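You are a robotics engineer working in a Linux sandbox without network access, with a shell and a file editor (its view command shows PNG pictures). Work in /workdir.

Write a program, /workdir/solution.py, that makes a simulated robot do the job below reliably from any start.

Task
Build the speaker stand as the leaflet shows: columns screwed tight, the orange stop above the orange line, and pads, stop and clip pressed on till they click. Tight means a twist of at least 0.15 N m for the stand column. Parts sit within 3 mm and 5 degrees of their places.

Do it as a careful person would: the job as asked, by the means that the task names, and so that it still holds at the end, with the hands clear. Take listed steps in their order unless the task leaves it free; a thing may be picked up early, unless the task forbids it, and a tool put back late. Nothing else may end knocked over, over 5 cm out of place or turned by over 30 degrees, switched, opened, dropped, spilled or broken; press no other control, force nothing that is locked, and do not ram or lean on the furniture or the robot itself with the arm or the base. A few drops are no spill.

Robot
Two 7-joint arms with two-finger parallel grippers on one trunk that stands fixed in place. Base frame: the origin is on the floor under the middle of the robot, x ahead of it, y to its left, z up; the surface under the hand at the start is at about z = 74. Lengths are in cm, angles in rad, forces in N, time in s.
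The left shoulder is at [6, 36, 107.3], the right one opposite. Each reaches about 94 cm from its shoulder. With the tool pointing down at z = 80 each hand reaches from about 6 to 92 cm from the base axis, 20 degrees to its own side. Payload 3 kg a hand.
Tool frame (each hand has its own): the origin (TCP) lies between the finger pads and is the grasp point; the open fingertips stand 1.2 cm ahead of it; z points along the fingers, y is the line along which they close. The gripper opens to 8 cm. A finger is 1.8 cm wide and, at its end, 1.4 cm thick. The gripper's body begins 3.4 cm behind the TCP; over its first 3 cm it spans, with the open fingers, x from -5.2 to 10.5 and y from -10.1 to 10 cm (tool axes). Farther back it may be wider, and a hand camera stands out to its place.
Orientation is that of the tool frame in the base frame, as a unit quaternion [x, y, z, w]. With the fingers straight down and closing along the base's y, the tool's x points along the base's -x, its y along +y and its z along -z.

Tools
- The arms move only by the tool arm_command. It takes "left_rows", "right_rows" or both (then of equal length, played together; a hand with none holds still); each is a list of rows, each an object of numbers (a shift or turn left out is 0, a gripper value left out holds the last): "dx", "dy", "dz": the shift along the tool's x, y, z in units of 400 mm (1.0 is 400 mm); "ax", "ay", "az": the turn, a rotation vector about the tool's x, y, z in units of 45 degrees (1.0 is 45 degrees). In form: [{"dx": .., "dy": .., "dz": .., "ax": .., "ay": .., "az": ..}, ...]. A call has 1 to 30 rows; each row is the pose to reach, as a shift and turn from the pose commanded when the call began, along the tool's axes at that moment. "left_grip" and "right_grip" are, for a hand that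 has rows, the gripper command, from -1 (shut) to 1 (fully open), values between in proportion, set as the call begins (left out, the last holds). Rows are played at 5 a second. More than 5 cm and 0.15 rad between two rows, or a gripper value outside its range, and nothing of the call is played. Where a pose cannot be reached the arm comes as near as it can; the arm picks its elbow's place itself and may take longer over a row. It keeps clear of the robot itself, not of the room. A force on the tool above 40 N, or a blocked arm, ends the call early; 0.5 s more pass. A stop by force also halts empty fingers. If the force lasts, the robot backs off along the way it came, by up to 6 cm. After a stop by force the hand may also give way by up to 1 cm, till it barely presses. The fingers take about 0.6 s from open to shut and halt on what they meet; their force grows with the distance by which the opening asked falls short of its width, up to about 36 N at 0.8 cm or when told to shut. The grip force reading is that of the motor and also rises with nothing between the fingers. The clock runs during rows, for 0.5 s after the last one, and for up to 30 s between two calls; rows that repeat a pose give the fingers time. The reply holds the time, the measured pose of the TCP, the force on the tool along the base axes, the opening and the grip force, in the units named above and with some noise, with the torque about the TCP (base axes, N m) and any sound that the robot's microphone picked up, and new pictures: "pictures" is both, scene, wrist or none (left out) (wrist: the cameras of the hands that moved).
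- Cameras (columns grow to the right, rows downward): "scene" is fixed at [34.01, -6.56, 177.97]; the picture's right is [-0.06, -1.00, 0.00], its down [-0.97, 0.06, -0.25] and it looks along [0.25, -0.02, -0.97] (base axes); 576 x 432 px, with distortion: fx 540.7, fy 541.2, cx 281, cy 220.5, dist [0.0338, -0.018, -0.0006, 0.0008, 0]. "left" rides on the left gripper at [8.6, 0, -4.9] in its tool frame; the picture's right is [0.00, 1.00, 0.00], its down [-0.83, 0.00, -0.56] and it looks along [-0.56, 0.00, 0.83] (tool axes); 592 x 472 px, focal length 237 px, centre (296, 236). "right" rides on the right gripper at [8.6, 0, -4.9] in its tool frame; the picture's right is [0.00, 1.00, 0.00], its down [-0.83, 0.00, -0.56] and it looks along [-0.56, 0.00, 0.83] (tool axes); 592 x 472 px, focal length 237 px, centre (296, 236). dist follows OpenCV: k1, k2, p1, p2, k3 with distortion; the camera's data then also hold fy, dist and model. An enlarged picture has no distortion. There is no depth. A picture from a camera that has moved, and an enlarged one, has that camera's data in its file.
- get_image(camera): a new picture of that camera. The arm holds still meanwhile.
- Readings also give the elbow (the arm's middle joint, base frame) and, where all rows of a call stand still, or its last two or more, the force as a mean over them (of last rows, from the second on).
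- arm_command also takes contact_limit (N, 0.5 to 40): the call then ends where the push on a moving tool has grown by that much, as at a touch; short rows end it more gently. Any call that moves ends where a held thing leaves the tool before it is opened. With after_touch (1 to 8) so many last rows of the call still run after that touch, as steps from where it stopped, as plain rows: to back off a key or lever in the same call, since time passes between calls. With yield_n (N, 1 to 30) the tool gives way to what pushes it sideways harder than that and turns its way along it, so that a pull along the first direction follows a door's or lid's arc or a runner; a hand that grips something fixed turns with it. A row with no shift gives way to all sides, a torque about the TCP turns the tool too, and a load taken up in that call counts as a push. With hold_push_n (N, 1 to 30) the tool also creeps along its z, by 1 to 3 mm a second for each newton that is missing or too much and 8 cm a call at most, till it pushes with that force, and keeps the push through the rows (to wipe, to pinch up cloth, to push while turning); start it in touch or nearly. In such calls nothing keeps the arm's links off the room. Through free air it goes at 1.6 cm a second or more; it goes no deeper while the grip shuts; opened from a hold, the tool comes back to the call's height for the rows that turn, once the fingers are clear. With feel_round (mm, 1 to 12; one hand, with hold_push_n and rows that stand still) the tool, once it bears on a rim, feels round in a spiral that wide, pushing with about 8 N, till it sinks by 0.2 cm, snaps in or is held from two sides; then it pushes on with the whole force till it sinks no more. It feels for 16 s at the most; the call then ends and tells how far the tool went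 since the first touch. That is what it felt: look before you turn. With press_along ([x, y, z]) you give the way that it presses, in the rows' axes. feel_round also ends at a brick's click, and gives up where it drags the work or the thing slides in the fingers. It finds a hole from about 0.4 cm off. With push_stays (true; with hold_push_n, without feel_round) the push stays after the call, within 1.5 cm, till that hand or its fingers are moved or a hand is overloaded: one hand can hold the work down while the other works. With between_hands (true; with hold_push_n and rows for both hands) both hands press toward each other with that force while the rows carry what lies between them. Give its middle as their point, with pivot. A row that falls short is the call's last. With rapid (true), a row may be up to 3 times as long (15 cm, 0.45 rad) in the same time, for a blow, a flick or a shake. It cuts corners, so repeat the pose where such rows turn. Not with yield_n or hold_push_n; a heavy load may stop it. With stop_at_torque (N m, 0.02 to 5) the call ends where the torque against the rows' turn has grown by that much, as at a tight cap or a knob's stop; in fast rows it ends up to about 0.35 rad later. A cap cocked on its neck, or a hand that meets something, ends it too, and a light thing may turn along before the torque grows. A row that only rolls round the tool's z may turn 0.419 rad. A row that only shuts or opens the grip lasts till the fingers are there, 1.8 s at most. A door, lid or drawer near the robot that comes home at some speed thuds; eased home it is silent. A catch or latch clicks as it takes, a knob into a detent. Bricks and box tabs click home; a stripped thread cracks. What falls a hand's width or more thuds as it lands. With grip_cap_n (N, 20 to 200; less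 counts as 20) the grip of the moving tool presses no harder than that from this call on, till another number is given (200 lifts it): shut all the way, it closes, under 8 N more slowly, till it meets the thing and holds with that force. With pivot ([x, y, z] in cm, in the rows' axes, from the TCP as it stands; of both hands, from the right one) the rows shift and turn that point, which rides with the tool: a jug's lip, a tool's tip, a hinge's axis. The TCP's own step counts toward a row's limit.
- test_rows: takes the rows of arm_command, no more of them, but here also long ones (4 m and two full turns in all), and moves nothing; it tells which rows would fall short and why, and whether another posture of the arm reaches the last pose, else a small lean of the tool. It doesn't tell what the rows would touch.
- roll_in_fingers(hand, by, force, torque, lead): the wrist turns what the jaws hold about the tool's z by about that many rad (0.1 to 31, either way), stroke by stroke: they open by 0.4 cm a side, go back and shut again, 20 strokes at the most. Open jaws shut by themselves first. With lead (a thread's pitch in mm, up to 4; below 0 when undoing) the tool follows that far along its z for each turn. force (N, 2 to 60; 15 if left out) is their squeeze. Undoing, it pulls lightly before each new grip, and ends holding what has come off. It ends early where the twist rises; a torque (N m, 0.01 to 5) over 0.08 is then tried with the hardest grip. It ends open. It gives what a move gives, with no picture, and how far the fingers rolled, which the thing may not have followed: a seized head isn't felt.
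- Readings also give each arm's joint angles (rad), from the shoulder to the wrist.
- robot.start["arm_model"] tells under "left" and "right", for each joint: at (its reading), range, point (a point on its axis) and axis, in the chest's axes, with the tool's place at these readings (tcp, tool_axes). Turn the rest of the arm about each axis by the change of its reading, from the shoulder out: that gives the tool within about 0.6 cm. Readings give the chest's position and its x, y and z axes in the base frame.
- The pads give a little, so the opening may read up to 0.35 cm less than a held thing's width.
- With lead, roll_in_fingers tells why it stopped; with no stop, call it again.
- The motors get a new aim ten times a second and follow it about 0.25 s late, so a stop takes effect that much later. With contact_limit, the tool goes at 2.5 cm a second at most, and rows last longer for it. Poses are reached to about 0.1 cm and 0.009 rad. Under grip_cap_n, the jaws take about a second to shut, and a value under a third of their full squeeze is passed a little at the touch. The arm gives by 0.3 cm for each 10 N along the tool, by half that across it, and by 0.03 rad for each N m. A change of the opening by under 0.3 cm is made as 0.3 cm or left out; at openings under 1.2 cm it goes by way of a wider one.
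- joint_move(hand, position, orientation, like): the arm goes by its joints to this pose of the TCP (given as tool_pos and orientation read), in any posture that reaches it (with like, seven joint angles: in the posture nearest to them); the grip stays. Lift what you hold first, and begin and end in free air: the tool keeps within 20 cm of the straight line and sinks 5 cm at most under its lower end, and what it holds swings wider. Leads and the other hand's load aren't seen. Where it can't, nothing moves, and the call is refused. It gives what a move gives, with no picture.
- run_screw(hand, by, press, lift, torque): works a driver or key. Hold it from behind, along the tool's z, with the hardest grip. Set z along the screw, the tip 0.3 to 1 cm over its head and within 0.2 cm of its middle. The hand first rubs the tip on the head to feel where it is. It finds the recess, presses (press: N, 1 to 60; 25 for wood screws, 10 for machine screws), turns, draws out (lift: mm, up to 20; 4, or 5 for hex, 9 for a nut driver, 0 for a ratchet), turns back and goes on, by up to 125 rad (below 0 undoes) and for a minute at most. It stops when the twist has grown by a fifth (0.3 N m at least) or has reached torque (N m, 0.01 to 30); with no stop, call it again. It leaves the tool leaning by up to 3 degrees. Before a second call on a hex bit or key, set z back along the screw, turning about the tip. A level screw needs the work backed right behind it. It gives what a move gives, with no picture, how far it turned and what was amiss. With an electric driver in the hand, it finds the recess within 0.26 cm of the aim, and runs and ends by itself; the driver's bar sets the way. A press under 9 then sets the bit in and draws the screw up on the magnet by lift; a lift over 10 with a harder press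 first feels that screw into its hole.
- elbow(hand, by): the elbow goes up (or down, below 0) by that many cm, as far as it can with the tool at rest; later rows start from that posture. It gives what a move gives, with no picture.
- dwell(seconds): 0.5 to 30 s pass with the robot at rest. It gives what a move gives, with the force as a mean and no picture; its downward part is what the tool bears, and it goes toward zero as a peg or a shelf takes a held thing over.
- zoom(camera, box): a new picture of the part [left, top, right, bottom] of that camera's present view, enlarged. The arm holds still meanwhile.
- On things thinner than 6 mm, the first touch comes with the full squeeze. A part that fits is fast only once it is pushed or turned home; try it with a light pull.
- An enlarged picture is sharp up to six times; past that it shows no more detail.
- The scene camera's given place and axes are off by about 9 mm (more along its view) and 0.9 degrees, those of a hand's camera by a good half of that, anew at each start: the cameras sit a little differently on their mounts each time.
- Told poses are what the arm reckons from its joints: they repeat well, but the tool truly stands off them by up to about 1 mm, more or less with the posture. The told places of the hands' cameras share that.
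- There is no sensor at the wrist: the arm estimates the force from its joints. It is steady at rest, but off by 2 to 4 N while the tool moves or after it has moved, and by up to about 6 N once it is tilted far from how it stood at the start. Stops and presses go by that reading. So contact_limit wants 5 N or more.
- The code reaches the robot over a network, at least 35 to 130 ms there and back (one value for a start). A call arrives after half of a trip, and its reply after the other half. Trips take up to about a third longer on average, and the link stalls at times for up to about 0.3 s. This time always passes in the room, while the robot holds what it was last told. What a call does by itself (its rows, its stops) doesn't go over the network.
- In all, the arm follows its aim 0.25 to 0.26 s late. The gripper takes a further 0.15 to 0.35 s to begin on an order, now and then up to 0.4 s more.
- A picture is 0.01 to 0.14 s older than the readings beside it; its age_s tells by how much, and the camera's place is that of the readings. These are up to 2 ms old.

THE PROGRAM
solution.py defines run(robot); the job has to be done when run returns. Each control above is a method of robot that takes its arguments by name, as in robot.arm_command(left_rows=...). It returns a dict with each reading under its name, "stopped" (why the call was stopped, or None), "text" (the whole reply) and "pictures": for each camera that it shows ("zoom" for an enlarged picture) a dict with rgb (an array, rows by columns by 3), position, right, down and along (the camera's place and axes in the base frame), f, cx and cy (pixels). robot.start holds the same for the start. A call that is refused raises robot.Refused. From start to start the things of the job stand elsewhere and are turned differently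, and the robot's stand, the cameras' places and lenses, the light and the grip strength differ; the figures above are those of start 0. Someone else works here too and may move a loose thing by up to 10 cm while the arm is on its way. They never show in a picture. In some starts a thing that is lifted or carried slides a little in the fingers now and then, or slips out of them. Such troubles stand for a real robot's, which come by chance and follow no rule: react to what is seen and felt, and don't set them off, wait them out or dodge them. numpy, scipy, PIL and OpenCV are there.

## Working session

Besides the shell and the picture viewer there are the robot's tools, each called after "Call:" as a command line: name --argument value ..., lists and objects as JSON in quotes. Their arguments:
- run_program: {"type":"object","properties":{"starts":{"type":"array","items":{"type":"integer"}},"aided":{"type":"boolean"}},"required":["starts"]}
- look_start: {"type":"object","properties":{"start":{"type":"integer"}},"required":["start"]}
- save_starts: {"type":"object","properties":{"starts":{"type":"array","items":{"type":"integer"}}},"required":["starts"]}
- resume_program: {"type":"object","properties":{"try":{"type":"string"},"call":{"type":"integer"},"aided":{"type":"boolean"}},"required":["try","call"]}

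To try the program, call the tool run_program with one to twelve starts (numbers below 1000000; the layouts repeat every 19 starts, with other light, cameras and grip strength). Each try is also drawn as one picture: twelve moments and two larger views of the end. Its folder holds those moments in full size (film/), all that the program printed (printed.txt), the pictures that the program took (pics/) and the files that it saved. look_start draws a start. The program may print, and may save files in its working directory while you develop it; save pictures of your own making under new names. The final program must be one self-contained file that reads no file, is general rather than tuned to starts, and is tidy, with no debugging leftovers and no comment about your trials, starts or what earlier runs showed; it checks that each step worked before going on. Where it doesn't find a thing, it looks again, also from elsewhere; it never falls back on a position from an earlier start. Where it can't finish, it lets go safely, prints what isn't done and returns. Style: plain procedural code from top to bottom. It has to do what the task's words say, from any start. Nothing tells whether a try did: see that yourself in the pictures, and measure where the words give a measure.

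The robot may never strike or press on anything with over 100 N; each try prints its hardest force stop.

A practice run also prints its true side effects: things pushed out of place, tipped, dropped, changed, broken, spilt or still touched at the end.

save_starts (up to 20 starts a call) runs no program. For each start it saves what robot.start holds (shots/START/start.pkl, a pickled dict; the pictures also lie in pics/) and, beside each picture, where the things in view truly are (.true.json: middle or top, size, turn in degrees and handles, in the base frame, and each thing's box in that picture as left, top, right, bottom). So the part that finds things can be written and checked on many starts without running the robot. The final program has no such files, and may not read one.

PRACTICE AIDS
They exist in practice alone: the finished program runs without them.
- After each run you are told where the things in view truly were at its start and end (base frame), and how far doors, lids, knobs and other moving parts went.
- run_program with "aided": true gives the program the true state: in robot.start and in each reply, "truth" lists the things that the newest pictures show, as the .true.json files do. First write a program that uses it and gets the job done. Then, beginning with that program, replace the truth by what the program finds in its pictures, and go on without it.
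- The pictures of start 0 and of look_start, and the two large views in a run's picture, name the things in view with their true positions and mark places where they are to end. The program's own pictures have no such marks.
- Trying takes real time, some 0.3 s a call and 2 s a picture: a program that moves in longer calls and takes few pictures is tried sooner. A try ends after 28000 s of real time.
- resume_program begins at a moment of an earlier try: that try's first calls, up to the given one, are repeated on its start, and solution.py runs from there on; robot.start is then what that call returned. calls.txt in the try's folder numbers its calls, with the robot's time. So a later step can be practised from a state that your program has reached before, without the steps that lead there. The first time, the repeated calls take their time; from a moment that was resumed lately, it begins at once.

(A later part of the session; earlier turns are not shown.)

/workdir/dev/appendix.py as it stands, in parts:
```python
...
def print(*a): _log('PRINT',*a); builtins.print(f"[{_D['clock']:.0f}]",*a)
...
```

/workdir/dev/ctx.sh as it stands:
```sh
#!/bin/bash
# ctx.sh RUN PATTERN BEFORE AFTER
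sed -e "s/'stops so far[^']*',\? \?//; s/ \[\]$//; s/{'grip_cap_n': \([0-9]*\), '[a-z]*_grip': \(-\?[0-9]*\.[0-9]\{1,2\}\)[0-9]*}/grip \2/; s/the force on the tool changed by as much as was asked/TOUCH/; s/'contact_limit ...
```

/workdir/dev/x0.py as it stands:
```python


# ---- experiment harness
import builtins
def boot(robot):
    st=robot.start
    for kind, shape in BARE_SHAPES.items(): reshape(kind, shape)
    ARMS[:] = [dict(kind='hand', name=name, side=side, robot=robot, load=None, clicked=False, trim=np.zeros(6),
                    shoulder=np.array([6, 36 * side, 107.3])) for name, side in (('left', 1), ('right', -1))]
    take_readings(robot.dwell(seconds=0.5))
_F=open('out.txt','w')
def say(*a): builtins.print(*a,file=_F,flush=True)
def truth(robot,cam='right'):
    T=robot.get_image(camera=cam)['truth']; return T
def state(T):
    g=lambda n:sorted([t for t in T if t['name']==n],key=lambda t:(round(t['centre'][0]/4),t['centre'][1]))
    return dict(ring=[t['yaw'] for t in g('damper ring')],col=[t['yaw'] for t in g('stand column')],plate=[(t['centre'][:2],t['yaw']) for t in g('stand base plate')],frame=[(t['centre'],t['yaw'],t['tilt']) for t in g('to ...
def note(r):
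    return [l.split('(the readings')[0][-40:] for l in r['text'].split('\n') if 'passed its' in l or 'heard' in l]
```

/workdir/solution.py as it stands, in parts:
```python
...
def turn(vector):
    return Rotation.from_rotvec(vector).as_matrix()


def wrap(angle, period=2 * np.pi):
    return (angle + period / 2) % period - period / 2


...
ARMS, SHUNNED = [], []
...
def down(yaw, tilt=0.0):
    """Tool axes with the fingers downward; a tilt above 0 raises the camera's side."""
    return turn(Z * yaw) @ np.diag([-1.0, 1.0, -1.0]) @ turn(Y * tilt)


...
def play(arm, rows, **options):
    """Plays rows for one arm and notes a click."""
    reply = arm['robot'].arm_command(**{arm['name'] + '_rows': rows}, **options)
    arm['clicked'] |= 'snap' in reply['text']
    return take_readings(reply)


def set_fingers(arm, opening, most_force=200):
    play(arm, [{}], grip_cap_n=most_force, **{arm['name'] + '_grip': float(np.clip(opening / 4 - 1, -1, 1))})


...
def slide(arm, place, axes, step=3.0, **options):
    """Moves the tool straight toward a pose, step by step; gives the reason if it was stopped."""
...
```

```bash
cd /workdir; ls runs/016_start1 runs/015_start1 | head -40; sed -n 505,530p runs/015_start1/calls.txt | cut -c1-200; dev/ctx.sh 015_start1 'passed its' 12 6 230 | head -90
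```

```text
runs/015_start1:
calls.txt
film
film.png
out.txt
pics
printed.txt
solution.py
views.pkl

runs/016_start1:
calls.txt
film
film.png
out.txt
pics
printed.txt
solution.py
505 1185.0 s arm_command
506 1185.1 s zoom
507 1185.9 s arm_command
508 1186.0 s zoom
509 1187.0 s arm_command
510 1190.0 s arm_command
511 1191.2 s arm_command
512 1192.4 s arm_command
513 1192.5 s zoom
514 1194.0 s arm_command
515 1196.2 s arm_command
516 1196.4 s zoom
517 1198.8 s arm_command
518 1200.2 s arm_command
519 1201.4 s arm_command
520 1202.4 s arm_command
521 1205.0 s arm_command
522 1206.1 s arm_command
523 1207.1 s arm_command
524 1208.1 s arm_command
525 1209.7 s arm_command
526 1212.0 s arm_command
527 1213.6 s arm_command
528 1217.9 s arm_command
529 1219.1 s arm_command
530 1220.7 s arm_command
1191.2 #511. l 1 grip -1.0 [44.9, 3.12, 75.86] yaw -135 tilt -0.00 F [0.4, 0.7, 0.6] o 2.92 
1192.4 #512. l 2  [44.86, 3.11, 78.35] yaw -135 tilt -0.00 F [0.7, 0.6, -2.1] o 2.92 
1192.4 #513    held pad v146 shares [0.79, 0.79, 0.81, 0.19] moved [-0.03, -0.02, -0.04] offset [-0.03, -0.07, 1.56] err [-0.22, -0.07, -0.11] tilt 1.1/0
1194.0 #514. l 4  [44.87, 3.18, 89.66] yaw -135 tilt -0.00 F [0.5, -0.4, -1.5] o 2.92 
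1196.2 #515. l 8  [53.79, -16.65, 89.81] yaw 178 tilt -0.02 F [0.3, 1.5, -1.6] o 2.92 
1196.2 #516    see frame v147 share 0.62 moved [-0.02, 0.01, -0.0] err [-0.11, 0.06, 0.01] dyaw -0.5 tilt 0.3/0
1196.2 #516   plan hold the frame down 1.5
1198.8 #517. r 7  [42.43, -29.37, 99.97] yaw 30 tilt -0.25 F [0.3, 0.7, -0.4] o 4.01 
1200.2 #518. r 4  [42.61, -29.3, 88.72] yaw 30 tilt -0.26 F [2.6, 2.3, 0.4] o 4.01 
1201.4 #519. r 1 grip -1.0 [42.58, -29.32, 88.81] yaw 30 tilt -0.26 F [1.9, 2.5, -0.3] o 0.0 
1202.4 #520. r 1  [42.53, -29.32, 86.87] yaw 30 tilt -0.24 F [-0.1, 2.8, 0.7] o 0.0 
1205.0 #521. r 11 {cl: 6} [42.58, -29.4, 85.81] yaw 30 tilt -0.25 F [0.3, 0.9, 1.5] o 0.0 ['TOUCH']
1206.1 #522. r 12 {push: 14, 'push_stays': True} [42.8, -29.42, 85.8] yaw 30 tilt -0.24 F [-2.0, 1.3, 10.7] o 0.08 ['the force on the tool passed its limit at 63 N ']
1207.1 #523. l 1  [53.82, -16.87, 88.56] yaw 178 tilt -0.02 F [0.7, -0.5, -2.1] o 2.92 ['the force on the tool passed its limit at 358 N ']
1207.1 #523 PRINT Trying again: the left hand did not get to its place.
1208.1 #524. l 2  [53.78, -16.86, 91.11] yaw 178 tilt -0.02 F [0.3, -0.8, -2.4] o 2.92
1209.7 #525. r 5  [42.77, -29.43, 91.81] yaw 30 tilt -0.24 F [0.9, 2.4, -0.8] o 0.0
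1212.0 #526. l 8  [44.91, 3.17, 91.0] yaw -135 tilt -0.03 F [2.0, -0.4, -1.6] o 2.92
1213.6 #527. l 5  [45.05, 3.09, 78.36] yaw -135 tilt -0.02 F [-0.9, 0.2, 0.1] o 2.92
1217.9 #528. l 19 {cl: 6} [44.96, 3.11, 75.88] yaw -135 tilt -0.03 F [1.0, 1.1, 0.3] o 2.92 ['TOUCH']
--
1251.0 #548. l 1 grip -1.0 [45.4, -2.82, 75.82] yaw -120 tilt -0.00 F [-0.3, 0.5, 0.2] o 2.88
1252.0 #549. l 2  [45.44, -2.82, 78.32] yaw -120 tilt -0.00 F [0.0, 0.9, -2.3] o 2.88
1252.0 #550    held pad v152 shares [0.77, 0.74, 0.77, 0.12] moved [-0.1, -0.07, -0.01] offset [-0.14, -0.11, 1.55] err [-0.24, -0.09, -0.13] tilt 0.8/0
1253.6 #551. l 4  [45.44, -2.84, 89.61] yaw -120 tilt -0.00 F [1.6, 1.4, -0.9] o 2.88
1255.6 #552. l 6  [53.95, -16.7, 89.62] yaw -137 tilt -0.01 F [-0.6, -0.2, -0.7] o 2.88
1255.6 #553    see frame v153 share 0.60 moved [0.22, 0.11, 0.04] err [-0.19, 0.17, 0.05] dyaw -0.3 tilt 0.3/0
1255.6 #553   plan hold the frame down 1.1
1258.3 #554. r 8  [42.79, -29.16, 99.97] yaw 45 tilt -0.25 F [0.1, 1.3, 0.6] o 0.0
1259.7 #555. r 4  [42.79, -29.34, 88.83] yaw 45 tilt -0.25 F [-1.2, 1.0, 0.7] o 0.0
1260.5 #556. r 1 grip -1.0 [42.77, -29.23, 88.78] yaw 45 tilt -0.25 F [-0.5, 1.7, 0.3] o 0.0
1261.4 #557. r 1  [42.77, -29.3, 87.02] yaw 45 tilt -0.25 F [1.0, 2.4, -0.1] o 0.0
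1264.1 #558. r 11 {cl: 6} [42.74, -29.16, 85.81] yaw 45 tilt -0.25 F [1.1, 1.2, 0.7] o 0.0 ['TOUCH']
1265.2 #559. r 12 {push: 14, 'push_stays': True} [42.87, -29.24, 85.79] yaw 45 tilt -0.25 F [-1.2, 2.0, 6.7] o 0.0 ['the force on the tool passed its limit at 48 N ']
1266.1 #560. l 1  [54.21, -16.52, 87.63] yaw -137 tilt -0.01 F [0.5, 0.0, 0.1] o 2.88
1266.1 #561    held pad v154 shares [0.79, 0.78, 0.79, 0.26] moved [0.02, 0.02, -0.02] offset [-0.12, -0.09, 1.53] err [-0.17, -0.04, -0.09] tilt 0.1/1
1266.1 #562    see frame v155 share 0.63 moved [0.02, -0.01, -0.03] err [-0.17, 0.16, 0.02] dyaw -0.3 tilt 0.2/0
1267.7 #563. l 2  [54.17, -16.49, 87.03] yaw -137 tilt -0.02 F [0.4, -0.1, -0.6] o 2.88
1268.5 #564. l 1  [54.19, -16.47, 87.07] yaw -137 tilt -0.01 F [0.5, -0.2, -0.5] o 2.88
1269.3 #565. l 1  [54.16, -16.48, 87.09] yaw -137 tilt -0.02 F [0.7, -0.3, -0.7] o 2.88
```

```bash
cd /workdir; cat > dev/x1.py <<'EOF'
class _R:
    def __init__(s,r): s.r=r; s.start=r.start; s.Refused=r.Refused; s.v=False
    def __getattr__(s,name):
        def f(**k):
            r=getattr(s.r,name)(**k)
            if name in('zoom','get_image'): return r
            h=k.get('hand') or ('left' if 'left_rows' in k else 'right')
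            ex=[l.split('; the comm')[0].split('hand): ')[-1][:110] for l in r['text'].split('\n') if not l.startswith(('left_','right_','chest','clock')) and 'joints allow' not in l]
            if s.v or any('passed' in e or 'meet' in e for e in ex): say('      .',r['clock'],h[0],len(k.get(h+'_rows',[])),r[h+'_tool_pos'],'F',r[h+'_contact_force'],'T',r[h+'_ft_torque'],'o',r[h+'_opening'],'otherF',r[('left' if h=='right' else 'right')+'_contact_force'],ex)
            return r
        return f
def run(robot):
    robot=_R(robot); boot(robot); L,R=ARMS; rng=np.random.default_rng(1)
    def one(tag,y,yaw,tilt,force,how='push',opening=0,x=6.6):
        T=truth(robot); f=[t for t in T if t['name']=='top frame'][0]; A=turn(Z*np.radians(f['yaw']))
        p=np.r_[f['centre'][:2],84.4]+A@[-x,y,0]+np.r_[rng.normal(0,0.08,2),0]
        axes=down(np.radians(yaw),tilt); place=p-axes@[0.6*np.sign(-axes[2,0].round(2)),0,1.2]
        slide(R,place+1.5*Z,axes)
        if abs(R['opening']-opening)>0.2: set_fingers(R,opening)
        slide(R,place+0.8*Z,axes); slide(R,place-0.4*Z,axes,0.15,contact_limit=6); z=R['place'][2]
        if how=='push': r=play(R,[{}]*12,hold_push_n=force,press_along=(-R['axes'][2]).tolist(),push_stays=True)
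        else:
            d=-R['axes'][2]*force*0.03/40; r=play(R,[dict(dx=d[0]*k,dy=d[1]*k,dz=d[2]*k) for k in (0.33,0.66,1,1,1,1)])
        n=note(r); F=r['right_contact_force']; o=r['right_opening']
        Fs=[]
        for _ in range(3):
            r=play(L,[{}]*2); n+=note(r); Fs.append(r['right_contact_force'][2])
        slide(R,R['place']+1.5*Z,axes)
        a,b=state(T),state(truth(robot))
        d=lambda k:[int(wrap(j-i,360)) for i,j in zip(a[k],b[k])]
        say(tag,y,yaw,tilt,force,how,opening,'| z',z,'F',F,Fs,'o',o,n,'ring',d('ring'),'col',d('col'),b['plate'])
    for t in truth(robot):
        if t['centre'][2]>74.5: say(t)
    slide(L,L['place']+10*Z+10*Y,L['axes'])
    for k in range(3): one('A',2.6,30,-0.25,14)
    for k in range(4): one('steep',2.6,30,-0.5,14)
    one('A',2.6,30,-0.25,14)
    for k in range(4): one('low',2.6,30,-0.25,6)
    one('A',2.6,30,-0.25,14)
    for k in range(3): one('rows',2.6,30,-0.25,12,'rows')
    one('A',2.6,30,-0.25,14)
    for k in range(3): one('open',2.6,30,-0.25,14,opening=1.0)
    one('A',2.6,30,-0.25,14)
    for k in range(3): one('yaw',2.6,88,-0.25,14)
    one('A',2.6,30,-0.25,14)
    for k in range(3): one('flat',2.6,30,0,14)
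    one('A',2.6,30,-0.25,14)
EOF
cat src/*.py dev/x0.py dev/x1.py > solution.py; python3 -m py_compile solution.py
```

```text
(no output)
```

Call:
resume_program --try "015_start1" --call 520 --aided true

```text
start 1: the program ran to its end; ended at 1521 s after 295 calls; force stops 5, the hardest at 307 N; side effects: stand frame is still touched; stand pad is still touched; picture: runs/017_start1/film.png
truly, at the start (base frame, cm): stand base plate middle [45.4, -22.9, 75.1], turned 88.0 degrees; top frame middle [49.2, -49.8, 76.5], turned -83.0 degrees; damper ring middle [53.1, 15.8, 75.1], turned -86.0 degrees; damper ring middle [53.5, 9.8, 75.1], turned -86.0 degrees; damper ring middle [54.0, 3.8, 75.1], turned -86.0 degrees; damper ring middle [54.5, -2.1, 75.1], turned -86.0 degrees; stand column middle [62.5, 16.5, 79.6], turned -86.0 degrees; cork pad middle [44.1, 15.1, 75.1], turned -86.0 degrees; stand column middle [63.0, 10.6, 79.6], turned -86.0 degrees; cork pad middle [44.5, 9.1, 75.1], turned -86.0 degrees; stand column middle [63.5, 4.6, 79.6], turned -86.0 degrees; cork pad middle [45.0, 3.1, 75.1], turned -86.0 degrees; stand column middle [63.9, -1.4, 79.6], turned -86.0 degrees; cork pad middle [45.5, -2.8, 75.1], turned -86.0 degrees; front stop middle [63.2, -43.0, 75.7], turned -83.0 degrees; cable clip middle [63.5, -49.1, 75.2], turned 89.0 degrees
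truly, at the end (base frame, cm): stand base plate middle [45.7, -23.3, 75.1], turned 87.0 degrees; top frame middle [45.8, -23.3, 84.5], turned 87.0 degrees; damper ring middle [50.2, -30.3, 83.1], turned -70.0 degrees; damper ring middle [40.6, -29.8, 83.1], turned -50.0 degrees; damper ring middle [50.9, -16.8, 83.1], turned -52.0 degrees; damper ring middle [41.3, -16.3, 83.1], turned -85.0 degrees; stand column middle [41.3, -16.3, 79.7], turned -157.0 degrees; cork pad middle [53.7, -30.4, 85.1], turned -148.0 degrees; stand column middle [50.8, -16.8, 79.7], turned -97.0 degrees; cork pad middle [37.1, -29.6, 85.1], turned -133.0 degrees; stand column middle [40.5, -29.8, 79.7], turned -132.0 degrees; cork pad middle [53.9, -6.7, 99.1], turned -133.0 degrees; stand column middle [50.1, -30.3, 79.7], turned -106.0 degrees; cork pad middle [45.5, -2.8, 75.1], turned -86.0 degrees; front stop middle [63.2, -43.0, 75.7], turned -83.0 degrees; cable clip middle [37.5, -22.9, 76.8], turned 87.0 degrees
```

```bash
cd /workdir; cut -c1-250 runs/017_start1/out.txt
```

```text
{'name': 'stand base plate', 'centre': [45.3, -23.0, 75.1], 'size': [17.4, 20.0, 2.2], 'yaw': 88.0, 'tilt': 0, 'foot_top_z': [74.0, 76.2]}
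{'name': 'top frame', 'centre': [45.3, -23.1, 84.5], 'size': [17.0, 20.0, 1.4], 'yaw': 88.0, 'tilt': 0, 'foot_top_z': [83.8, 85.2]}
{'name': 'damper ring', 'centre': [49.9, -29.9, 83.1], 'size': [2.8, 2.7, 1.4], 'yaw': -87.0, 'tilt': 0, 'foot_top_z': [82.4, 83.8]}
{'name': 'damper ring', 'centre': [40.3, -29.7, 83.1], 'size': [2.8, 2.7, 1.4], 'yaw': -56.0, 'tilt': 0, 'foot_top_z': [82.4, 83.8]}
{'name': 'damper ring', 'centre': [50.4, -16.5, 83.1], 'size': [2.8, 2.7, 1.4], 'yaw': -58.0, 'tilt': 0, 'foot_top_z': [82.4, 83.8]}
{'name': 'damper ring', 'centre': [40.8, -16.1, 83.1], 'size': [2.8, 2.7, 1.4], 'yaw': -72.0, 'tilt': 0, 'foot_top_z': [82.4, 83.8]}
{'name': 'stand column', 'centre': [40.7, -16.1, 79.7], 'size': [2.4, 2.4, 10.3], 'yaw': -161.0, 'tilt': 0, 'foot_top_z': [74.5, 84.8]}
{'name': 'cork pad', 'centre': [53.4, -30.1, 85.1], 'size': [3.0, 3.0, 1.4], 'yaw': -147.0, 'tilt': 0, 'foot_top_z': [84.4, 85.8]}
{'name': 'stand column', 'centre': [50.3, -16.5, 79.7], 'size': [2.4, 2.4, 10.3], 'yaw': -96.0, 'tilt': 0, 'foot_top_z': [74.5, 84.8]}
{'name': 'cork pad', 'centre': [36.8, -29.6, 85.1], 'size': [3.0, 3.0, 1.4], 'yaw': -132.0, 'tilt': 0, 'foot_top_z': [84.4, 85.8]}
{'name': 'stand column', 'centre': [40.2, -29.6, 79.7], 'size': [2.4, 2.4, 10.3], 'yaw': -132.0, 'tilt': 0, 'foot_top_z': [74.5, 84.8]}
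{'name': 'cork pad', 'centre': [53.9, -16.7, 89.1], 'size': [3.0, 3.0, 1.4], 'yaw': -132.0, 'tilt': 1, 'foot_top_z': [88.3, 89.8]}
{'name': 'stand column', 'centre': [49.8, -30.0, 79.7], 'size': [2.4, 2.4, 10.3], 'yaw': -111.0, 'tilt': 0, 'foot_top_z': [74.5, 84.8]}
{'name': 'cork pad', 'centre': [45.5, -2.8, 75.1], 'size': [3.0, 3.0, 1.4], 'yaw': -86.0, 'tilt': 0, 'foot_top_z': [74.4, 75.8]}
{'name': 'front stop', 'centre': [63.2, -43.0, 75.7], 'size': [7.0, 1.4, 2.6], 'yaw': -83.0, 'tilt': 0, 'foot_top_z': [74.4, 77.0]}
{'name': 'cable clip', 'centre': [37.1, -22.8, 76.8], 'size': [2.6, 1.6, 2.8], 'yaw': 89.0, 'tilt': 0, 'foot_top_z': [75.4, 78.2]}
      . 1210.0 r 12 [42.87, -29.36, 85.79] F [0.5, 0.1, 0.0] T [-0.05, -0.11, 0.04] o 0.19 otherF [-0.3, 0.8, -1.3] ['stops so far: 1, the hardest at 53 N', 'the force on the tool passed its limit at 53 N (the readings are from after the stop)']
A 2.6 30 -0.25 14 push 0 | z 85.8 F [0.5, 0.1, 0.0] [-1.1, -0.9, -1.0] o 0.19 ['ce on the tool passed its limit at 53 N '] ring [0, 0, 0, 0] col [0, 0, 0, 0] [([45.3, -23.0], 88.0)]
      . 1219.2 r 12 [42.87, -29.65, 85.81] F [0.1, -1.6, 9.7] T [-0.28, 0.0, 0.1] o 0.0 otherF [0.8, 1.4, -1.4] ['stops so far: 2, the hardest at 53 N', 'the force on the tool passed its limit at 49 N (the readings are from after the stop)']
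A 2.6 30 -0.25 14 push 0 | z 85.82 F [0.1, -1.6, 9.7] [7.7, 8.0, 8.0] o 0.0 ['ce on the tool passed its limit at 49 N '] ring [0, 0, 0, 0] col [0, 0, 0, 0] [([45.3, -23.0], 88.0)]
      . 1228.2 r 12 [42.99, -29.48, 85.79] F [-3.6, 0.7, 11.0] T [-0.35, 0.12, 0.03] o 0.0 otherF [0.2, 1.1, -2.1] ['stops so far: 3, the hardest at 53 N', 'the force on the tool passed its limit at 53 N (the readings are from after the stop)']
A 2.6 30 -0.25 14 push 0 | z 85.8 F [-3.6, 0.7, 11.0] [7.9, 9.5, 8.3] o 0.0 ['ce on the tool passed its limit at 53 N '] ring [2, 0, 0, 0] col [0, 0, 0, 0] [([45.3, -23.0], 88.0)]
steep 2.6 30 -0.5 14 push 0 | z 85.92 F [-1.1, -0.3, 15.3] [15.4, 15.3, 11.1] o 0.0 [] ring [0, 0, 0, 0] col [0, 0, 0, 0] [([45.3, -23.0], 88.0)]
steep 2.6 30 -0.5 14 push 0 | z 85.93 F [-0.3, 1.4, 13.9] [14.1, 14.4, 12.0] o 0.0 [] ring [0, 0, 0, 0] col [0, 0, 0, 0] [([45.3, -23.0], 88.0)]
steep 2.6 30 -0.5 14 push 0 | z 85.93 F [-0.5, 1.9, 12.2] [14.9, 13.2, 14.9] o 0.0 [] ring [0, 0, 0, 0] col [0, 0, 0, 0] [([45.3, -23.0], 88.0)]
steep 2.6 30 -0.5 14 push 0 | z 85.91 F [-2.5, 3.4, 11.3] [12.9, 12.9, 9.4] o 0.0 [] ring [1, 1, 0, 0] col [0, 0, 0, 0] [([45.3, -23.0], 88.0)]
A 2.6 30 -0.25 14 push 0 | z 85.82 F [-4.3, 1.4, 18.0] [15.3, 20.0, 9.8] o 0.0 [] ring [0, 0, 0, 0] col [0, 0, 0, 0] [([45.3, -23.0], 88.0)]
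low 2.6 30 -0.25 6 push 0 | z 85.81 F [-0.8, 1.0, 8.6] [3.9, 7.9, 6.0] o 0.0 [] ring [0, 0, 0, 0] col [0, 0, 0, 0] [([45.3, -23.0], 88.0)]
      . 1307.3 r 12 [42.56, -29.42, 85.82] F [-0.8, 1.1, 3.1] T [-0.25, 0.05, 0.0] o 0.0 otherF [0.8, -0.3, -0.6] ['stops so far: 4, the hardest at 307 N', 'the force on the tool passed its limit at 307 N (the readings are from after the stop)']
low 2.6 30 -0.25 6 push 0 | z 85.81 F [-0.8, 1.1, 3.1] [1.8, 1.7, 1.8] o 0.0 ['e on the tool passed its limit at 307 N '] ring [3, -16, 16, 6] col [0, 4, 5, -1] [([45.7, -23.3], 87.0)]
low 2.6 30 -0.25 6 push 0 | z 85.82 F [0.4, 1.4, 5.4] [5.5, 5.4, 5.5] o 0.0 [] ring [0, 0, 0, 0] col [0, 0, 0, 0] [([45.7, -23.3], 87.0)]
low 2.6 30 -0.25 6 push 0 | z 85.83 F [-0.3, 0.5, 8.4] [5.8, 8.9, 3.4] o 0.0 [] ring [0, 0, 0, 0] col [0, 0, 0, 0] [([45.7, -23.3], 87.0)]
A 2.6 30 -0.25 14 push 0 | z 85.8 F [-2.4, 1.3, 13.9] [13.7, 13.6, 13.8] o 0.0 [] ring [0, 0, 0, 0] col [0, 0, 0, 0] [([45.7, -23.3], 87.0)]
rows 2.6 30 -0.25 12 rows 0 | z 85.84 F [-0.9, 1.6, 14.8] [15.9, 15.9, 16.1] o 0.0 [] ring [0, 0, 0, 0] col [0, 0, 0, 0] [([45.7, -23.3], 87.0)]
rows 2.6 30 -0.25 12 rows 0 | z 85.82 F [-1.6, 2.2, 11.8] [11.7, 11.6, 11.7] o 0.0 [] ring [0, 1, 0, 0] col [0, 0, 0, 0] [([45.7, -23.3], 87.0)]
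rows 2.6 30 -0.25 12 rows 0 | z 85.82 F [-1.7, 1.9, 16.5] [16.5, 16.5, 16.6] o 0.0 [] ring [0, 0, 0, 0] col [0, 0, 0, 0] [([45.7, -23.3], 87.0)]
A 2.6 30 -0.25 14 push 0 | z 85.83 F [-1.5, 1.5, 16.5] [12.7, 12.7, 12.4] o 0.0 [] ring [0, 0, 0, 0] col [0, 0, 0, 0] [([45.7, -23.3], 87.0)]
open 2.6 30 -0.25 14 push 1.0 | z 85.82 F [-0.7, 2.1, 12.1] [12.2, 16.2, 12.4] o 1.01 [] ring [0, 0, 0, 0] col [0, 0, 0, 0] [([45.7, -23.3], 87.0)]
open 2.6 30 -0.25 14 push 1.0 | z 85.82 F [-1.0, 1.6, 13.4] [13.2, 13.1, 13.2] o 1.01 [] ring [0, 0, 0, 0] col [0, 0, 0, 0] [([45.7, -23.3], 87.0)]
open 2.6 30 -0.25 14 push 1.0 | z 85.83 F [-2.5, 1.1, 13.8] [13.7, 13.9, 13.9] o 1.03 [] ring [0, 0, 0, 0] col [0, 0, 0, 0] [([45.7, -23.3], 87.0)]
A 2.6 30 -0.25 14 push 0 | z 85.82 F [-0.1, 2.4, 12.3] [15.2, 14.8, 14.7] o 0.0 [] ring [0, 0, 0, 0] col [0, 0, 0, 0] [([45.7, -23.3], 87.0)]
yaw 2.6 88 -0.25 14 push 0 | z 85.86 F [-2.1, 0.8, 11.8] [13.0, 23.4, 13.0] o 0.0 [] ring [0, 15, 19] col [0, 0, 0, 0] [([45.7, -23.3], 87.0)]
yaw 2.6 88 -0.25 14 push 0 | z 85.83 F [-2.6, 2.1, 14.2] [16.2, 12.9, 13.7] o 0.0 [] ring [0, 1, 0] col [0, 0, 0, 0] [([45.7, -23.3], 87.0)]
yaw 2.6 88 -0.25 14 push 0 | z 85.83 F [-3.5, -1.1, 21.2] [12.8, 12.9, 9.5] o 0.0 [] ring [0, 0, 0] col [0, 0, 0, 0] [([45.7, -23.3], 87.0)]
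A 2.6 30 -0.25 14 push 0 | z 85.83 F [-1.6, 2.5, 14.4] [14.3, 14.4, 14.5] o 0.0 [] ring [0, -16, -18] col [0, 0, 0, 0] [([45.7, -23.3], 87.0)]
flat 2.6 30 0 14 push 0 | z 85.65 F [-3.9, 0.1, 14.9] [14.9, 14.8, 14.8] o 0.0 [] ring [0, 0, 0, 0] col [0, 0, 0, 0] [([45.7, -23.3], 87.0)]
flat 2.6 30 0 14 push 0 | z 85.63 F [-2.5, 3.4, 13.6] [13.5, 13.5, 13.5] o 0.0 [] ring [0, 1, 0, 0] col [0, 0, 0, 0] [([45.7, -23.3], 87.0)]
flat 2.6 30 0 14 push 0 | z 85.64 F [-4.6, 0.8, 14.1] [14.1, 14.1, 14.0] o 0.0 [] ring [0, 0, 0, 0] col [0, 0, 0, 0] [([45.7, -23.3], 87.0)]
      . 1521.2 r 1 [43.04, -29.54, 85.84] F [0.2, 1.0, 2.7] T [-0.3, -0.18, 0.15] o 0.99 otherF [0.8, 0.9, -1.3] ['stops so far: 5, the hardest at 307 N', 'the force on the tool passed its limit at 40 N (the readings are from after the stop)']
A 2.6 30 -0.25 14 push 0 | z 85.83 F [-3.0, 1.7, 14.1] [14.0, 14.1, 14.0] o 0.0 [] ring [0, 0, 0, 0] col [0, 0, 0, 0] [([45.7, -23.3], 87.0)]
```

```bash
cd /workdir; python3 - <<'EOF'
s=open('dev/x1.py').read()
head=s[:s.index('def run(robot):')]
open('dev/x0.py','a').write('\n'+head.replace("if s.v or any('passed' in e or 'meet' in e for e in ex): say(","s.hits+=[int(e.split(' at ')[1].split()[0]) for e in ex if 'passed its' in e]\n            if s.v or any('passed' in e or 'meet' in e for e in ex): say(").replace("s.v=False","s.v=False; s.hits=[]"))
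open('dev/x1.py','w').write('''
def run(robot):
    robot=_R(robot); boot(robot); L,R=ARMS; rng=np.random.default_rng(2)
    slide(L,L['place']+12*Z+30*Y,L['axes'])
    T=truth(robot)
    def one(how,opening,tilt,force=12):
        nonlocal T
        robot.hits=[]
        f=[t for t in T if t['name']=='top frame'][0]; A=turn(Z*np.radians(f['yaw']))
        p=np.r_[f['centre'][:2],84.4]+A@[-6.7,rng.uniform(-1,1),0]+np.r_[rng.normal(0,0.08,2),0]
        yaw=rng.uniform(-10,100)
        if how=='grip': yaw=f['yaw']-90+rng.normal(0,0.4)
        axes=down(np.radians(yaw),tilt); place=p-axes@[0.9*np.sign(-axes[2,0].round(2)),0,1.2]
        if how=='grip':
            place=p+0.3*Z
            slide(R,place+2.5*Z,axes); set_fingers(R,4.6); slide(R,place,axes,0.5); set_fingers(R,0)
        else:
            slide(R,place+1.5*Z,axes)
            if abs(R['opening']-opening)>0.2: set_fingers(R,opening)
            slide(R,place+0.7*Z,axes); slide(R,place-0.4*Z,axes,0.15,contact_limit=6)
        z=R['place'][2]
        if how!='rows': r=play(R,[{}]*12,hold_push_n=force,press_along=(-R['axes'][2]).tolist(),push_stays=True)
        else:
            d=-R['axes'][2]*force*0.03/40; r=play(R,[dict(dx=d[0]*k,dy=d[1]*k,dz=d[2]*k) for k in (0.33,0.66,1,1,1,1)])
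        Fs=[]
        for _ in range(8):
            r=play(L,[{}]); Fs.append(r['right_contact_force'][2])
        o=r['right_opening']
        if how=='grip': set_fingers(R,4.6); slide(R,R['place']+2.5*Z,axes)
        else: slide(R,R['place']+1.5*Z,axes)
        a=state(T); T=truth(robot); b=state(T)
        mv=np.linalg.norm(np.subtract(a['plate'][0][0],b['plate'][0][0])) if a['plate'] and b['plate'] else -1
        say('H',how,opening,tilt,round(yaw),'| z',z,'F',np.median(Fs).round(1),'sd',np.std(Fs).round(1),'o',o,'hits',robot.hits,'mv',round(mv,2))
    for k in range(22):
        for c in [('push',0,-0.25),('push',0.6,-0.25),('push',0,-0.5),('push',0.6,-0.5),('rows',0,-0.25),('rows',0.6,-0.25),('push',0,0),('push',0.6,0),('grip',0,-0.4)]: one(*c)
''')
EOF
cat src/*.py dev/x0.py dev/x1.py > solution.py; python3 -m py_compile solution.py
```

```text
(no output)
```

Call:
resume_program --try "015_start1" --call 520 --aided true

```text
start 1: the program ran to its end; ended at 4513 s after 2994 calls; force stops 21, the hardest at 480 N; side effects: stand pad is still touched; picture: runs/018_start1/film.png
truly, at the start (base frame, cm): stand base plate middle [45.4, -22.9, 75.1], turned 88.0 degrees; top frame middle [49.2, -49.8, 76.5], turned -83.0 degrees; damper ring middle [53.1, 15.8, 75.1], turned -86.0 degrees; damper ring middle [53.5, 9.8, 75.1], turned -86.0 degrees; damper ring middle [54.0, 3.8, 75.1], turned -86.0 degrees; damper ring middle [54.5, -2.1, 75.1], turned -86.0 degrees; stand column middle [62.5, 16.5, 79.6], turned -86.0 degrees; cork pad middle [44.1, 15.1, 75.1], turned -86.0 degrees; stand column middle [63.0, 10.6, 79.6], turned -86.0 degrees; cork pad middle [44.5, 9.1, 75.1], turned -86.0 degrees; stand column middle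 [63.5, 4.6, 79.6], turned -86.0 degrees; cork pad middle [45.0, 3.1, 75.1], turned -86.0 degrees; stand column middle [63.9, -1.4, 79.6], turned -86.0 degrees; cork pad middle [45.5, -2.8, 75.1], turned -86.0 degrees; front stop middle [63.2, -43.0, 75.7], turned -83.0 degrees; cable clip middle [63.5, -49.1, 75.2], turned 89.0 degrees
truly, at the end (base frame, cm): stand base plate middle [45.7, -22.7, 75.1], turned 91.0 degrees; top frame middle [43.8, -21.8, 85.1], turned 106.0 degrees; damper ring middle [50.6, -29.4, 83.1], turned -131.0 degrees; damper ring middle [41.0, -29.5, 83.2], turned -18.0 degrees; damper ring middle [50.4, -15.9, 83.1], turned -82.0 degrees; damper ring middle [40.8, -16.1, 83.1], turned -89.0 degrees; stand column middle [40.8, -16.0, 79.7], turned -160.0 degrees; cork pad middle [53.6, -26.0, 85.4], turned -129.0 degrees; stand column middle [50.4, -15.9, 79.7], turned -97.0 degrees; cork pad middle [37.7, -30.6, 85.1], turned -115.0 degrees; stand column middle [41.0, -29.5, 79.7], turned -129.0 degrees; cork pad middle [54.0, 13.4, 101.0], turned -137.0 degrees; stand column middle [50.6, -29.4, 79.7], turned -114.0 degrees; cork pad middle [45.5, -2.8, 75.1], turned -86.0 degrees; front stop middle [63.2, -43.0, 75.7], turned -83.0 degrees; cable clip middle [37.5, -22.8, 76.8], turned 91.0 degrees
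```

```bash
cd /workdir; python3 - <<'EOF'
import re,collections
R=collections.defaultdict(list)
n=0
for l in open('runs/018_start1/out.txt'):
    if l.startswith('H '):
        n+=1
        p=l.split(); hits=eval(l.split('hits ')[1].split(' mv')[0]); R[tuple(p[1:4])].append((n,float(p[7]),float(p[9]),float(p[11]),hits,float(p[-1])))
for k,v in R.items():
    print(k,'hits',[(x[0],x[4]) for x in v if x[4]],'sd>1:',sum(x[3]>1 for x in v),'moved',[(x[0],x[5]) for x in v if x[5]>0.15])
EOF
grep -n '^H' runs/018_start1/out.txt | awk '{print NR,$2,$3,$4,$5,$8,$10,$12,$14}' | awk 'NR%9==1||NR%9==0' | paste - - | head -24
```

```text
('push', '0', '-0.25') hits [(82, [53, 40]), (172, [68])] sd>1: 9 moved []
('push', '0.6', '-0.25') hits [(56, [42]), (119, [169]), (155, [47]), (164, [46])] sd>1: 8 moved []
('push', '0', '-0.5') hits [] sd>1: 8 moved []
('push', '0.6', '-0.5') hits [(103, [150]), (139, [480, 232])] sd>1: 7 moved [(139, 0.22)]
('rows', '0', '-0.25') hits [(23, [44]), (41, [66]), (86, [48, 40]), (95, [80])] sd>1: 4 moved []
('rows', '0.6', '-0.25') hits [(24, [51, 52]), (42, [45]), (96, [51])] sd>1: 6 moved []
('push', '0', '0') hits [] sd>1: 3 moved []
('push', '0.6', '0') hits [(188, [59])] sd>1: 5 moved []
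('grip', '0', '-0.4') hits [(72, [40])] sd>1: 14 moved []
1 push 0 -0.25 0 85.81 8.0 2.4 0.0	9 grip 0 -0.4 -2 85.95 10.6 1.7 0.0
10 push 0 -0.25 88 85.83 11.6 1.6 0.0	18 grip 0 -0.4 -1 84.69 11.9 6.1 3.49
19 push 0 -0.25 66 85.81 12.2 0.0 0.0	27 grip 0 -0.4 -2 84.72 12.4 0.1 3.49
28 push 0 -0.25 77 85.8 11.1 0.1 0.0	36 grip 0 -0.4 -1 85.26 11.3 0.3 3.46
37 push 0 -0.25 0 85.77 11.7 0.1 0.0	45 grip 0 -0.4 -2 84.92 9.1 3.3 3.49
46 push 0 -0.25 69 85.76 11.0 0.1 0.0	54 grip 0 -0.4 -2 85.08 7.7 5.8 3.49
55 push 0 -0.25 -3 85.77 11.0 0.1 0.0	63 grip 0 -0.4 -1 85.11 15.5 5.7 3.49
64 push 0 -0.25 73 85.78 12.0 0.1 0.0	72 grip 0 -0.4 -1 84.88 7.0 4.1 3.49
73 push 0 -0.25 56 85.78 11.8 0.5 0.0	81 grip 0 -0.4 -1 85.24 9.4 0.4 3.49
82 push 0 -0.25 35 85.78 0.4 5.1 0.0	90 grip 0 -0.4 -2 84.58 14.3 3.9 3.49
91 push 0 -0.25 47 85.8 10.1 2.4 0.0	99 grip 0 -0.4 0 84.67 8.7 4.6 3.49
100 push 0 -0.25 87 86.09 11.9 0.1 0.0	108 grip 0 -0.4 -1 84.69 11.9 4.1 3.49
109 push 0 -0.25 -6 85.83 13.4 1.5 0.0	117 grip 0 -0.4 -1 84.65 11.9 1.1 3.49
118 push 0 -0.25 -9 85.79 13.0 0.1 0.0	126 grip 0 -0.4 0 84.74 10.8 0.7 3.49
127 push 0 -0.25 31 85.79 10.9 0.1 0.0	135 grip 0 -0.4 0 84.65 11.8 0.6 3.49
136 push 0 -0.25 6 85.8 11.0 2.1 0.0	144 grip 0 -0.4 0 84.67 10.8 4.9 3.49
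145 push 0 -0.25 55 85.82 11.0 0.0 0.0	153 grip 0 -0.4 1 84.71 12.4 0.4 1.97
154 push 0 -0.25 44 86.43 11.4 0.0 0.0	162 grip 0 -0.4 4 84.68 9.8 9.4 3.51
163 push 0 -0.25 17 86.51 11.6 3.0 0.0	171 grip 0 -0.4 4 84.71 13.1 2.7 3.49
172 push 0 -0.25 13 86.4 26.6 0.3 0.0	180 grip 0 -0.4 8 84.67 10.0 11.4 3.51
181 push 0 -0.25 21 86.38 10.9 1.7 0.0	189 grip 0 -0.4 9 87.41 13.0 0.1 0.0
190 push 0 -0.25 0 86.04 14.2 2.3 0.0	198 grip 0 -0.4 16 84.67 12.4 0.6 3.51
```

```bash
cd /workdir; grep -c meet runs/018_start1/out.txt; grep meet runs/018_start1/out.txt | head -3 | cut -c1-250; for r in 015_start0 015_start17 015_start1; do echo == $r; dev/ctx.sh $r 'meet' 3 1 200 | head -34; done
```

```text
0
== 015_start0
1311.1 #549    see frame v155 share 0.71 moved [-0.08, -0.05, -0.07] err [-0.05, -0.14, -0.03] dyaw -0.4 tilt 0.3/0
1311.1 #549   plan hold the frame down 4.6
1315.3 #550. r 15  [66.39, -16.52, 99.96] yaw 30 tilt -0.49 F [-2.5, -4.2, 0.1] o 3.98 
1316.1 #551. r 4  [66.38, -16.52, 99.17] yaw 30 tilt -0.50 F [-0.1, -2.8, 0.6] o 3.98 ['right: row 1 (row 1: the arm would meet the other arm; short by 2.0 cm and 0.0 rad)']
1316.9 #552. r 4  [66.37, -16.54, 99.13] yaw 30 tilt -0.49 F [-0.5, -2.7, 0.5] o 3.98 ['right: row 1 (row 1: the arm would meet the other arm; short by 2.6 cm and 0.0 rad)']
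1317.7 #553. r 4  [66.37, -16.54, 99.14] yaw 30 tilt -0.49 F [-0.5, -2.8, 0.6] o 3.98 ['right: row 1 (row 1: the arm would meet the other arm; short by 2.6 cm and 0.0 rad)']
1317.7 #553 PRINT Trying again: the right hand did not get to its place.
--
1626.6 #739 DONE pad
1626.6 #739 MOUNT stop [79.6, -14.4, 84.4] real 2591 cpu 187
1626.6 #739   plan take the stop 6.9 right [80.9, -34.6, 74.3] yaw 90 tilt -0.26 -> yaw 70 tilt -0.26 w 1.4
1628.9 #740. l 3  [65.9, -2.18, 97.33] yaw -20 tilt -0.01 F [0.5, -1.9, -0.3] o 4.0 ['left: row 3 (row 3: the arm would meet the other arm; short by 2.7 cm and 0.0 rad)']
1633.5 #741. l 20  [39.92, 50.0, 99.93] yaw -0 tilt 0.00 F [-0.2, -1.6, 0.3] o 4.0 
== 015_start17
1110.4 #490   plan hold the frame down 2.2
1111.9 #491. r 2  [39.94, -49.96, 104.59] yaw -0 tilt -0.00 F [1.0, 0.1, 0.3] o 3.92 
1115.6 #492. r 15  [43.06, -6.73, 104.52] yaw 30 tilt -0.50 F [-0.6, -0.7, -0.1] o 3.92 
1116.3 #493. r 6  [43.01, -6.75, 104.29] yaw 30 tilt -0.50 F [0.1, -0.4, 0.1] o 3.92 ['right: row 1 (row 1: the arm would meet the other arm; short by 2.4 cm and 0.0 rad)']
1117.1 #494. r 6  [43.01, -6.74, 104.31] yaw 30 tilt -0.50 F [0.1, -0.5, 0.1] o 3.92 ['right: row 1 (row 1: the arm would meet the other arm; short by 2.6 cm and 0.0 rad)']
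1117.8 #495. r 6  [43.01, -6.74, 104.31] yaw 30 tilt -0.50 F [0.1, -0.5, 0.1] o 3.92 ['right: row 1 (row 1: the arm would meet the other arm; short by 2.6 cm and 0.0 rad)']
1117.8 #495 PRINT Trying again: the right hand did not get to its place.
== 015_start1
1088.1 #446    see frame v131 share 0.73 moved [-0.11, 0.01, -0.04] err [-0.16, 0.07, -0.0] dyaw 0.5 tilt 0.1/0
1088.1 #446   plan hold the frame down 2.1
1089.6 #447. l 2  [39.87, 50.0, 104.5] yaw 0 tilt 0.00 F [0.9, 0.0, -3.1] o 4.03 
1095.0 #448. l 23  [42.43, -13.98, 104.54] yaw -58 tilt -0.48 F [2.1, 0.2, -1.9] o 4.03 ['left: row 23 (row 23: the arm would meet the other arm; short by 2.3 cm and 0.035 rad)']
1096.8 #449. l 6  [42.58, -16.25, 88.67] yaw -60 tilt -0.50 F [-0.9, -1.2, -1.5] o 4.03 
```

```bash
cd /workdir; grep -h "plan press" runs/01[3-5]*/out.txt | head; grep -h PRINT runs/015*/out.txt | cut -c1-120; cat dev/plan.py
```

```text
1400.8 #602   plan press the pad 8.0
1171.3 #464 PRINT Trying again: the frame slipped out of the fingers.
1317.7 #553 PRINT Trying again: the right hand did not get to its place.
1507.6 #667 PRINT Trying again: there is no room for this grip on the pad.
1516.2 #675 PRINT Trying again: there is no room for this grip on the pad.
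1561.9 #700 PRINT Trying again: the pad is not where it was.
1692.2 #786 PRINT The speaker stand is built.
1207.1 #523 PRINT Trying again: the left hand did not get to its place.
1296.3 #580 PRINT Trying again: there is no room for this grip on the pad.
1306.2 #588 PRINT Trying again: there is no room for this grip on the pad.
1315.8 #596 PRINT Trying again: there is no room for this grip on the pad.
1325.4 #604 PRINT Trying again: there is no room for this grip on the pad.
1335.4 #612 PRINT Trying again: there is no room for this grip on the pad.
1450.7 #686 PRINT The speaker stand is built.
1229.0 #593 PRINT The speaker stand is built.
 249.5 #130 PRINT Trying again: the column slipped out of the fingers.
 911.0 #352 PRINT Trying again: the ring is not where it was.
1117.8 #495 PRINT Trying again: the right hand did not get to its place.
1351.7 #649 PRINT The speaker stand is built.
 921.5 #302 PRINT Trying again: the ring is not where it was.
1405.2 #625 PRINT The speaker stand is built.
 606.4 #245 PRINT Trying again: the clip does not go into its seat.
1802.1 #795 PRINT The speaker stand is built.
"""planner dry run on the true layouts"""
import sys; sys.path.insert(0,'/workdir/dev')
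from off import alltrue
import ol, numpy as np
from ol import *
N={'stand base plate':'plate','top frame':'frame','stand column':'column','damper ring':'ring','cork pad':'pad','front stop':'stop','cable clip':'clip'}
MID={'plate':-0.3,'frame':0.7,'column':4.25,'ring':0.7,'pad':0.7,'stop':1.3,'clip':1.4}
import pickle; LEAF=pickle.load(open('/workdir/dev/leaf.pkl','rb'))
def setup(s):
    for k,sh in BARE_SHAPES.items(): reshape(k,sh)
    THINGS[:]=[]; SHUNNED.clear()
    for t in alltrue(s):
        k=N[t['name']]; A=turn(Z*np.radians(t['yaw']))
        if t['tilt']>80: A=A@turn(X*np.pi/2)
        THINGS.append(dict(kind=k,place=np.array(t['centre'])-A[:,2]*MID[k],axes=A,seen=True,fast=False))
    st=known('stop')[0]; A=turn(Z*(wrap(heading(st['axes'][:,0])+np.pi/2,np.pi)-np.pi/2)); T=st['place']-A@[-5.1,11.3,0.4]
    THINGS.append(dict(kind='frame tray',place=T,axes=A,seen=True))
    THINGS.append(dict(kind='basket',place=T+[23.5,-27.5,0],axes=turn(-Z*np.pi/2),seen=True))
    c=sorted([c['place'] for c in known('column')],key=lambda p:-p[1]); A=turn(Z*heading(c[-1]-c[0]))
    THINGS.append(dict(kind='column tray',place=np.mean(c,0)-A@[0,9.6,1.4],axes=A,seen=True))
    THINGS.append(dict(kind='leaflet',place=LEAF[s][0],axes=LEAF[s][1],seen=True))
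    ARMS[:]=[dict(kind='hand',name=n,side=s,load=None,place=np.array([40.,50*s,100]),axes=down(0),opening=8,shoulder=np.array([6,36*s,107.3])) for n,s in (('left',1),('right',-1))]
out=[]
_ch=ol.cheapest
def ch(options,what):
    r=_ch(options,what)
    if what.startswith('take'): out.append(f"[{min(o[0] for o in options):.0f} {r[0]['name'][0]} {yt(r[1]['axes']@r[2]@r[3][1]).replace('yaw ','').replace(' tilt ','/')}>{yt(r[5]@r[3][1]).replace('yaw ','').replace(' tilt ','/')}")
    return r
ol.cheapest=ch
def pick(arm,part,spin,at,grip,width): arm['load']=part; arm['g']=at,grip,width; part['axes']=part['axes']@spin
def set_down(arm,place,axes):
    if len(out)>7: raise LookupError
    p=arm['load']; arm['load']=None; k=p['kind']; lev=place-resting(k,axes)
    up=np.argmax(np.abs(axes[2])); v=axes[:,up]*np.sign(axes[2,up]); r=np.cross(v,Z); A=turn(unit(r)*np.arcsin(min(1,np.linalg.norm(r))))@axes
    p.update(place=lev+resting(k,A),axes=A); out.append(f" down{np.round(lev-known('plate')[0]['place'],0)[:2]}]")
def insert(arm,base,seat,spin):
    p=arm['load']; arm['load']=None; p.update(place=seat_place(base,seat),axes=base['axes']@spin,fast=True)
    if base['kind']=='frame':
        g=best_guard(guards_for(other(arm),base,seat),arm,p['place']+p['axes']@arm['g'][0],p['axes']@arm['g'][1]); out.append(f" w{arm['g'][2]:.0f} G{g[0]:.0f} "+yt(g[2]).replace('yaw ','').replace(' tilt ','/'))
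    out.append(']')
ol.pick,ol.set_down,ol.insert=pick,set_down,insert
ol.locate=lambda *a,**k:0; ol.find_missing=lambda *a:0; ol.recover=lambda:0
def pr(*a):
    out.append(' !'+str(a[0])[14:])
    if sum(o.startswith(' !') for o in out)>1: raise LookupError
ol.print=pr
kinds=sys.argv[1].split(',')
for s in map(int,sys.argv[2:]):
    setup(s); plate,frame=known('plate')[0],known('frame')[0]
    steps = ([('clip', plate, CLIP_SEAT)] + [('column', plate, i) for i in INSERTS] + [('ring', plate, i + 7 * Z) for i in INSERTS] + [('frame', plate, FRAME_SEAT)] + [('pad', frame, stud) for stud in STUDS] + [('stop', frame, STOP_SEAT)])
    order = [kind for kind, _, _ in steps]
    steps.sort(key=lambda step: (order.index(step[0]), -np.linalg.norm(seat_place(plate, step[2]) - ARMS[0]['shoulder'])))
    last=None; line=''
    for kind,base,seat in steps:
        out.clear(); t=time.time()
        if kind in kinds:
            try: mount(kind,base,seat)
            except LookupError: out.append('FAILED')
            if kind!=last: line+=f'\n{s} {kind} '
            line+=''.join(out)+f"{time.time()-t:.0f}s "; last=kind
            if 'FAILED' not in out: continue
        p=known(kind)[0]
        if kind=='frame': p.update(place=seat_place(base,seat),axes=base['axes'])
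        else:
            THINGS[:]=all_but(p); reshape(base['kind'], SHAPES[base['kind']] + [(a,b,m+seat,h) for a,b,m,h in SHAPES[kind]])
    print(line.strip('\n'),flush=True)
```

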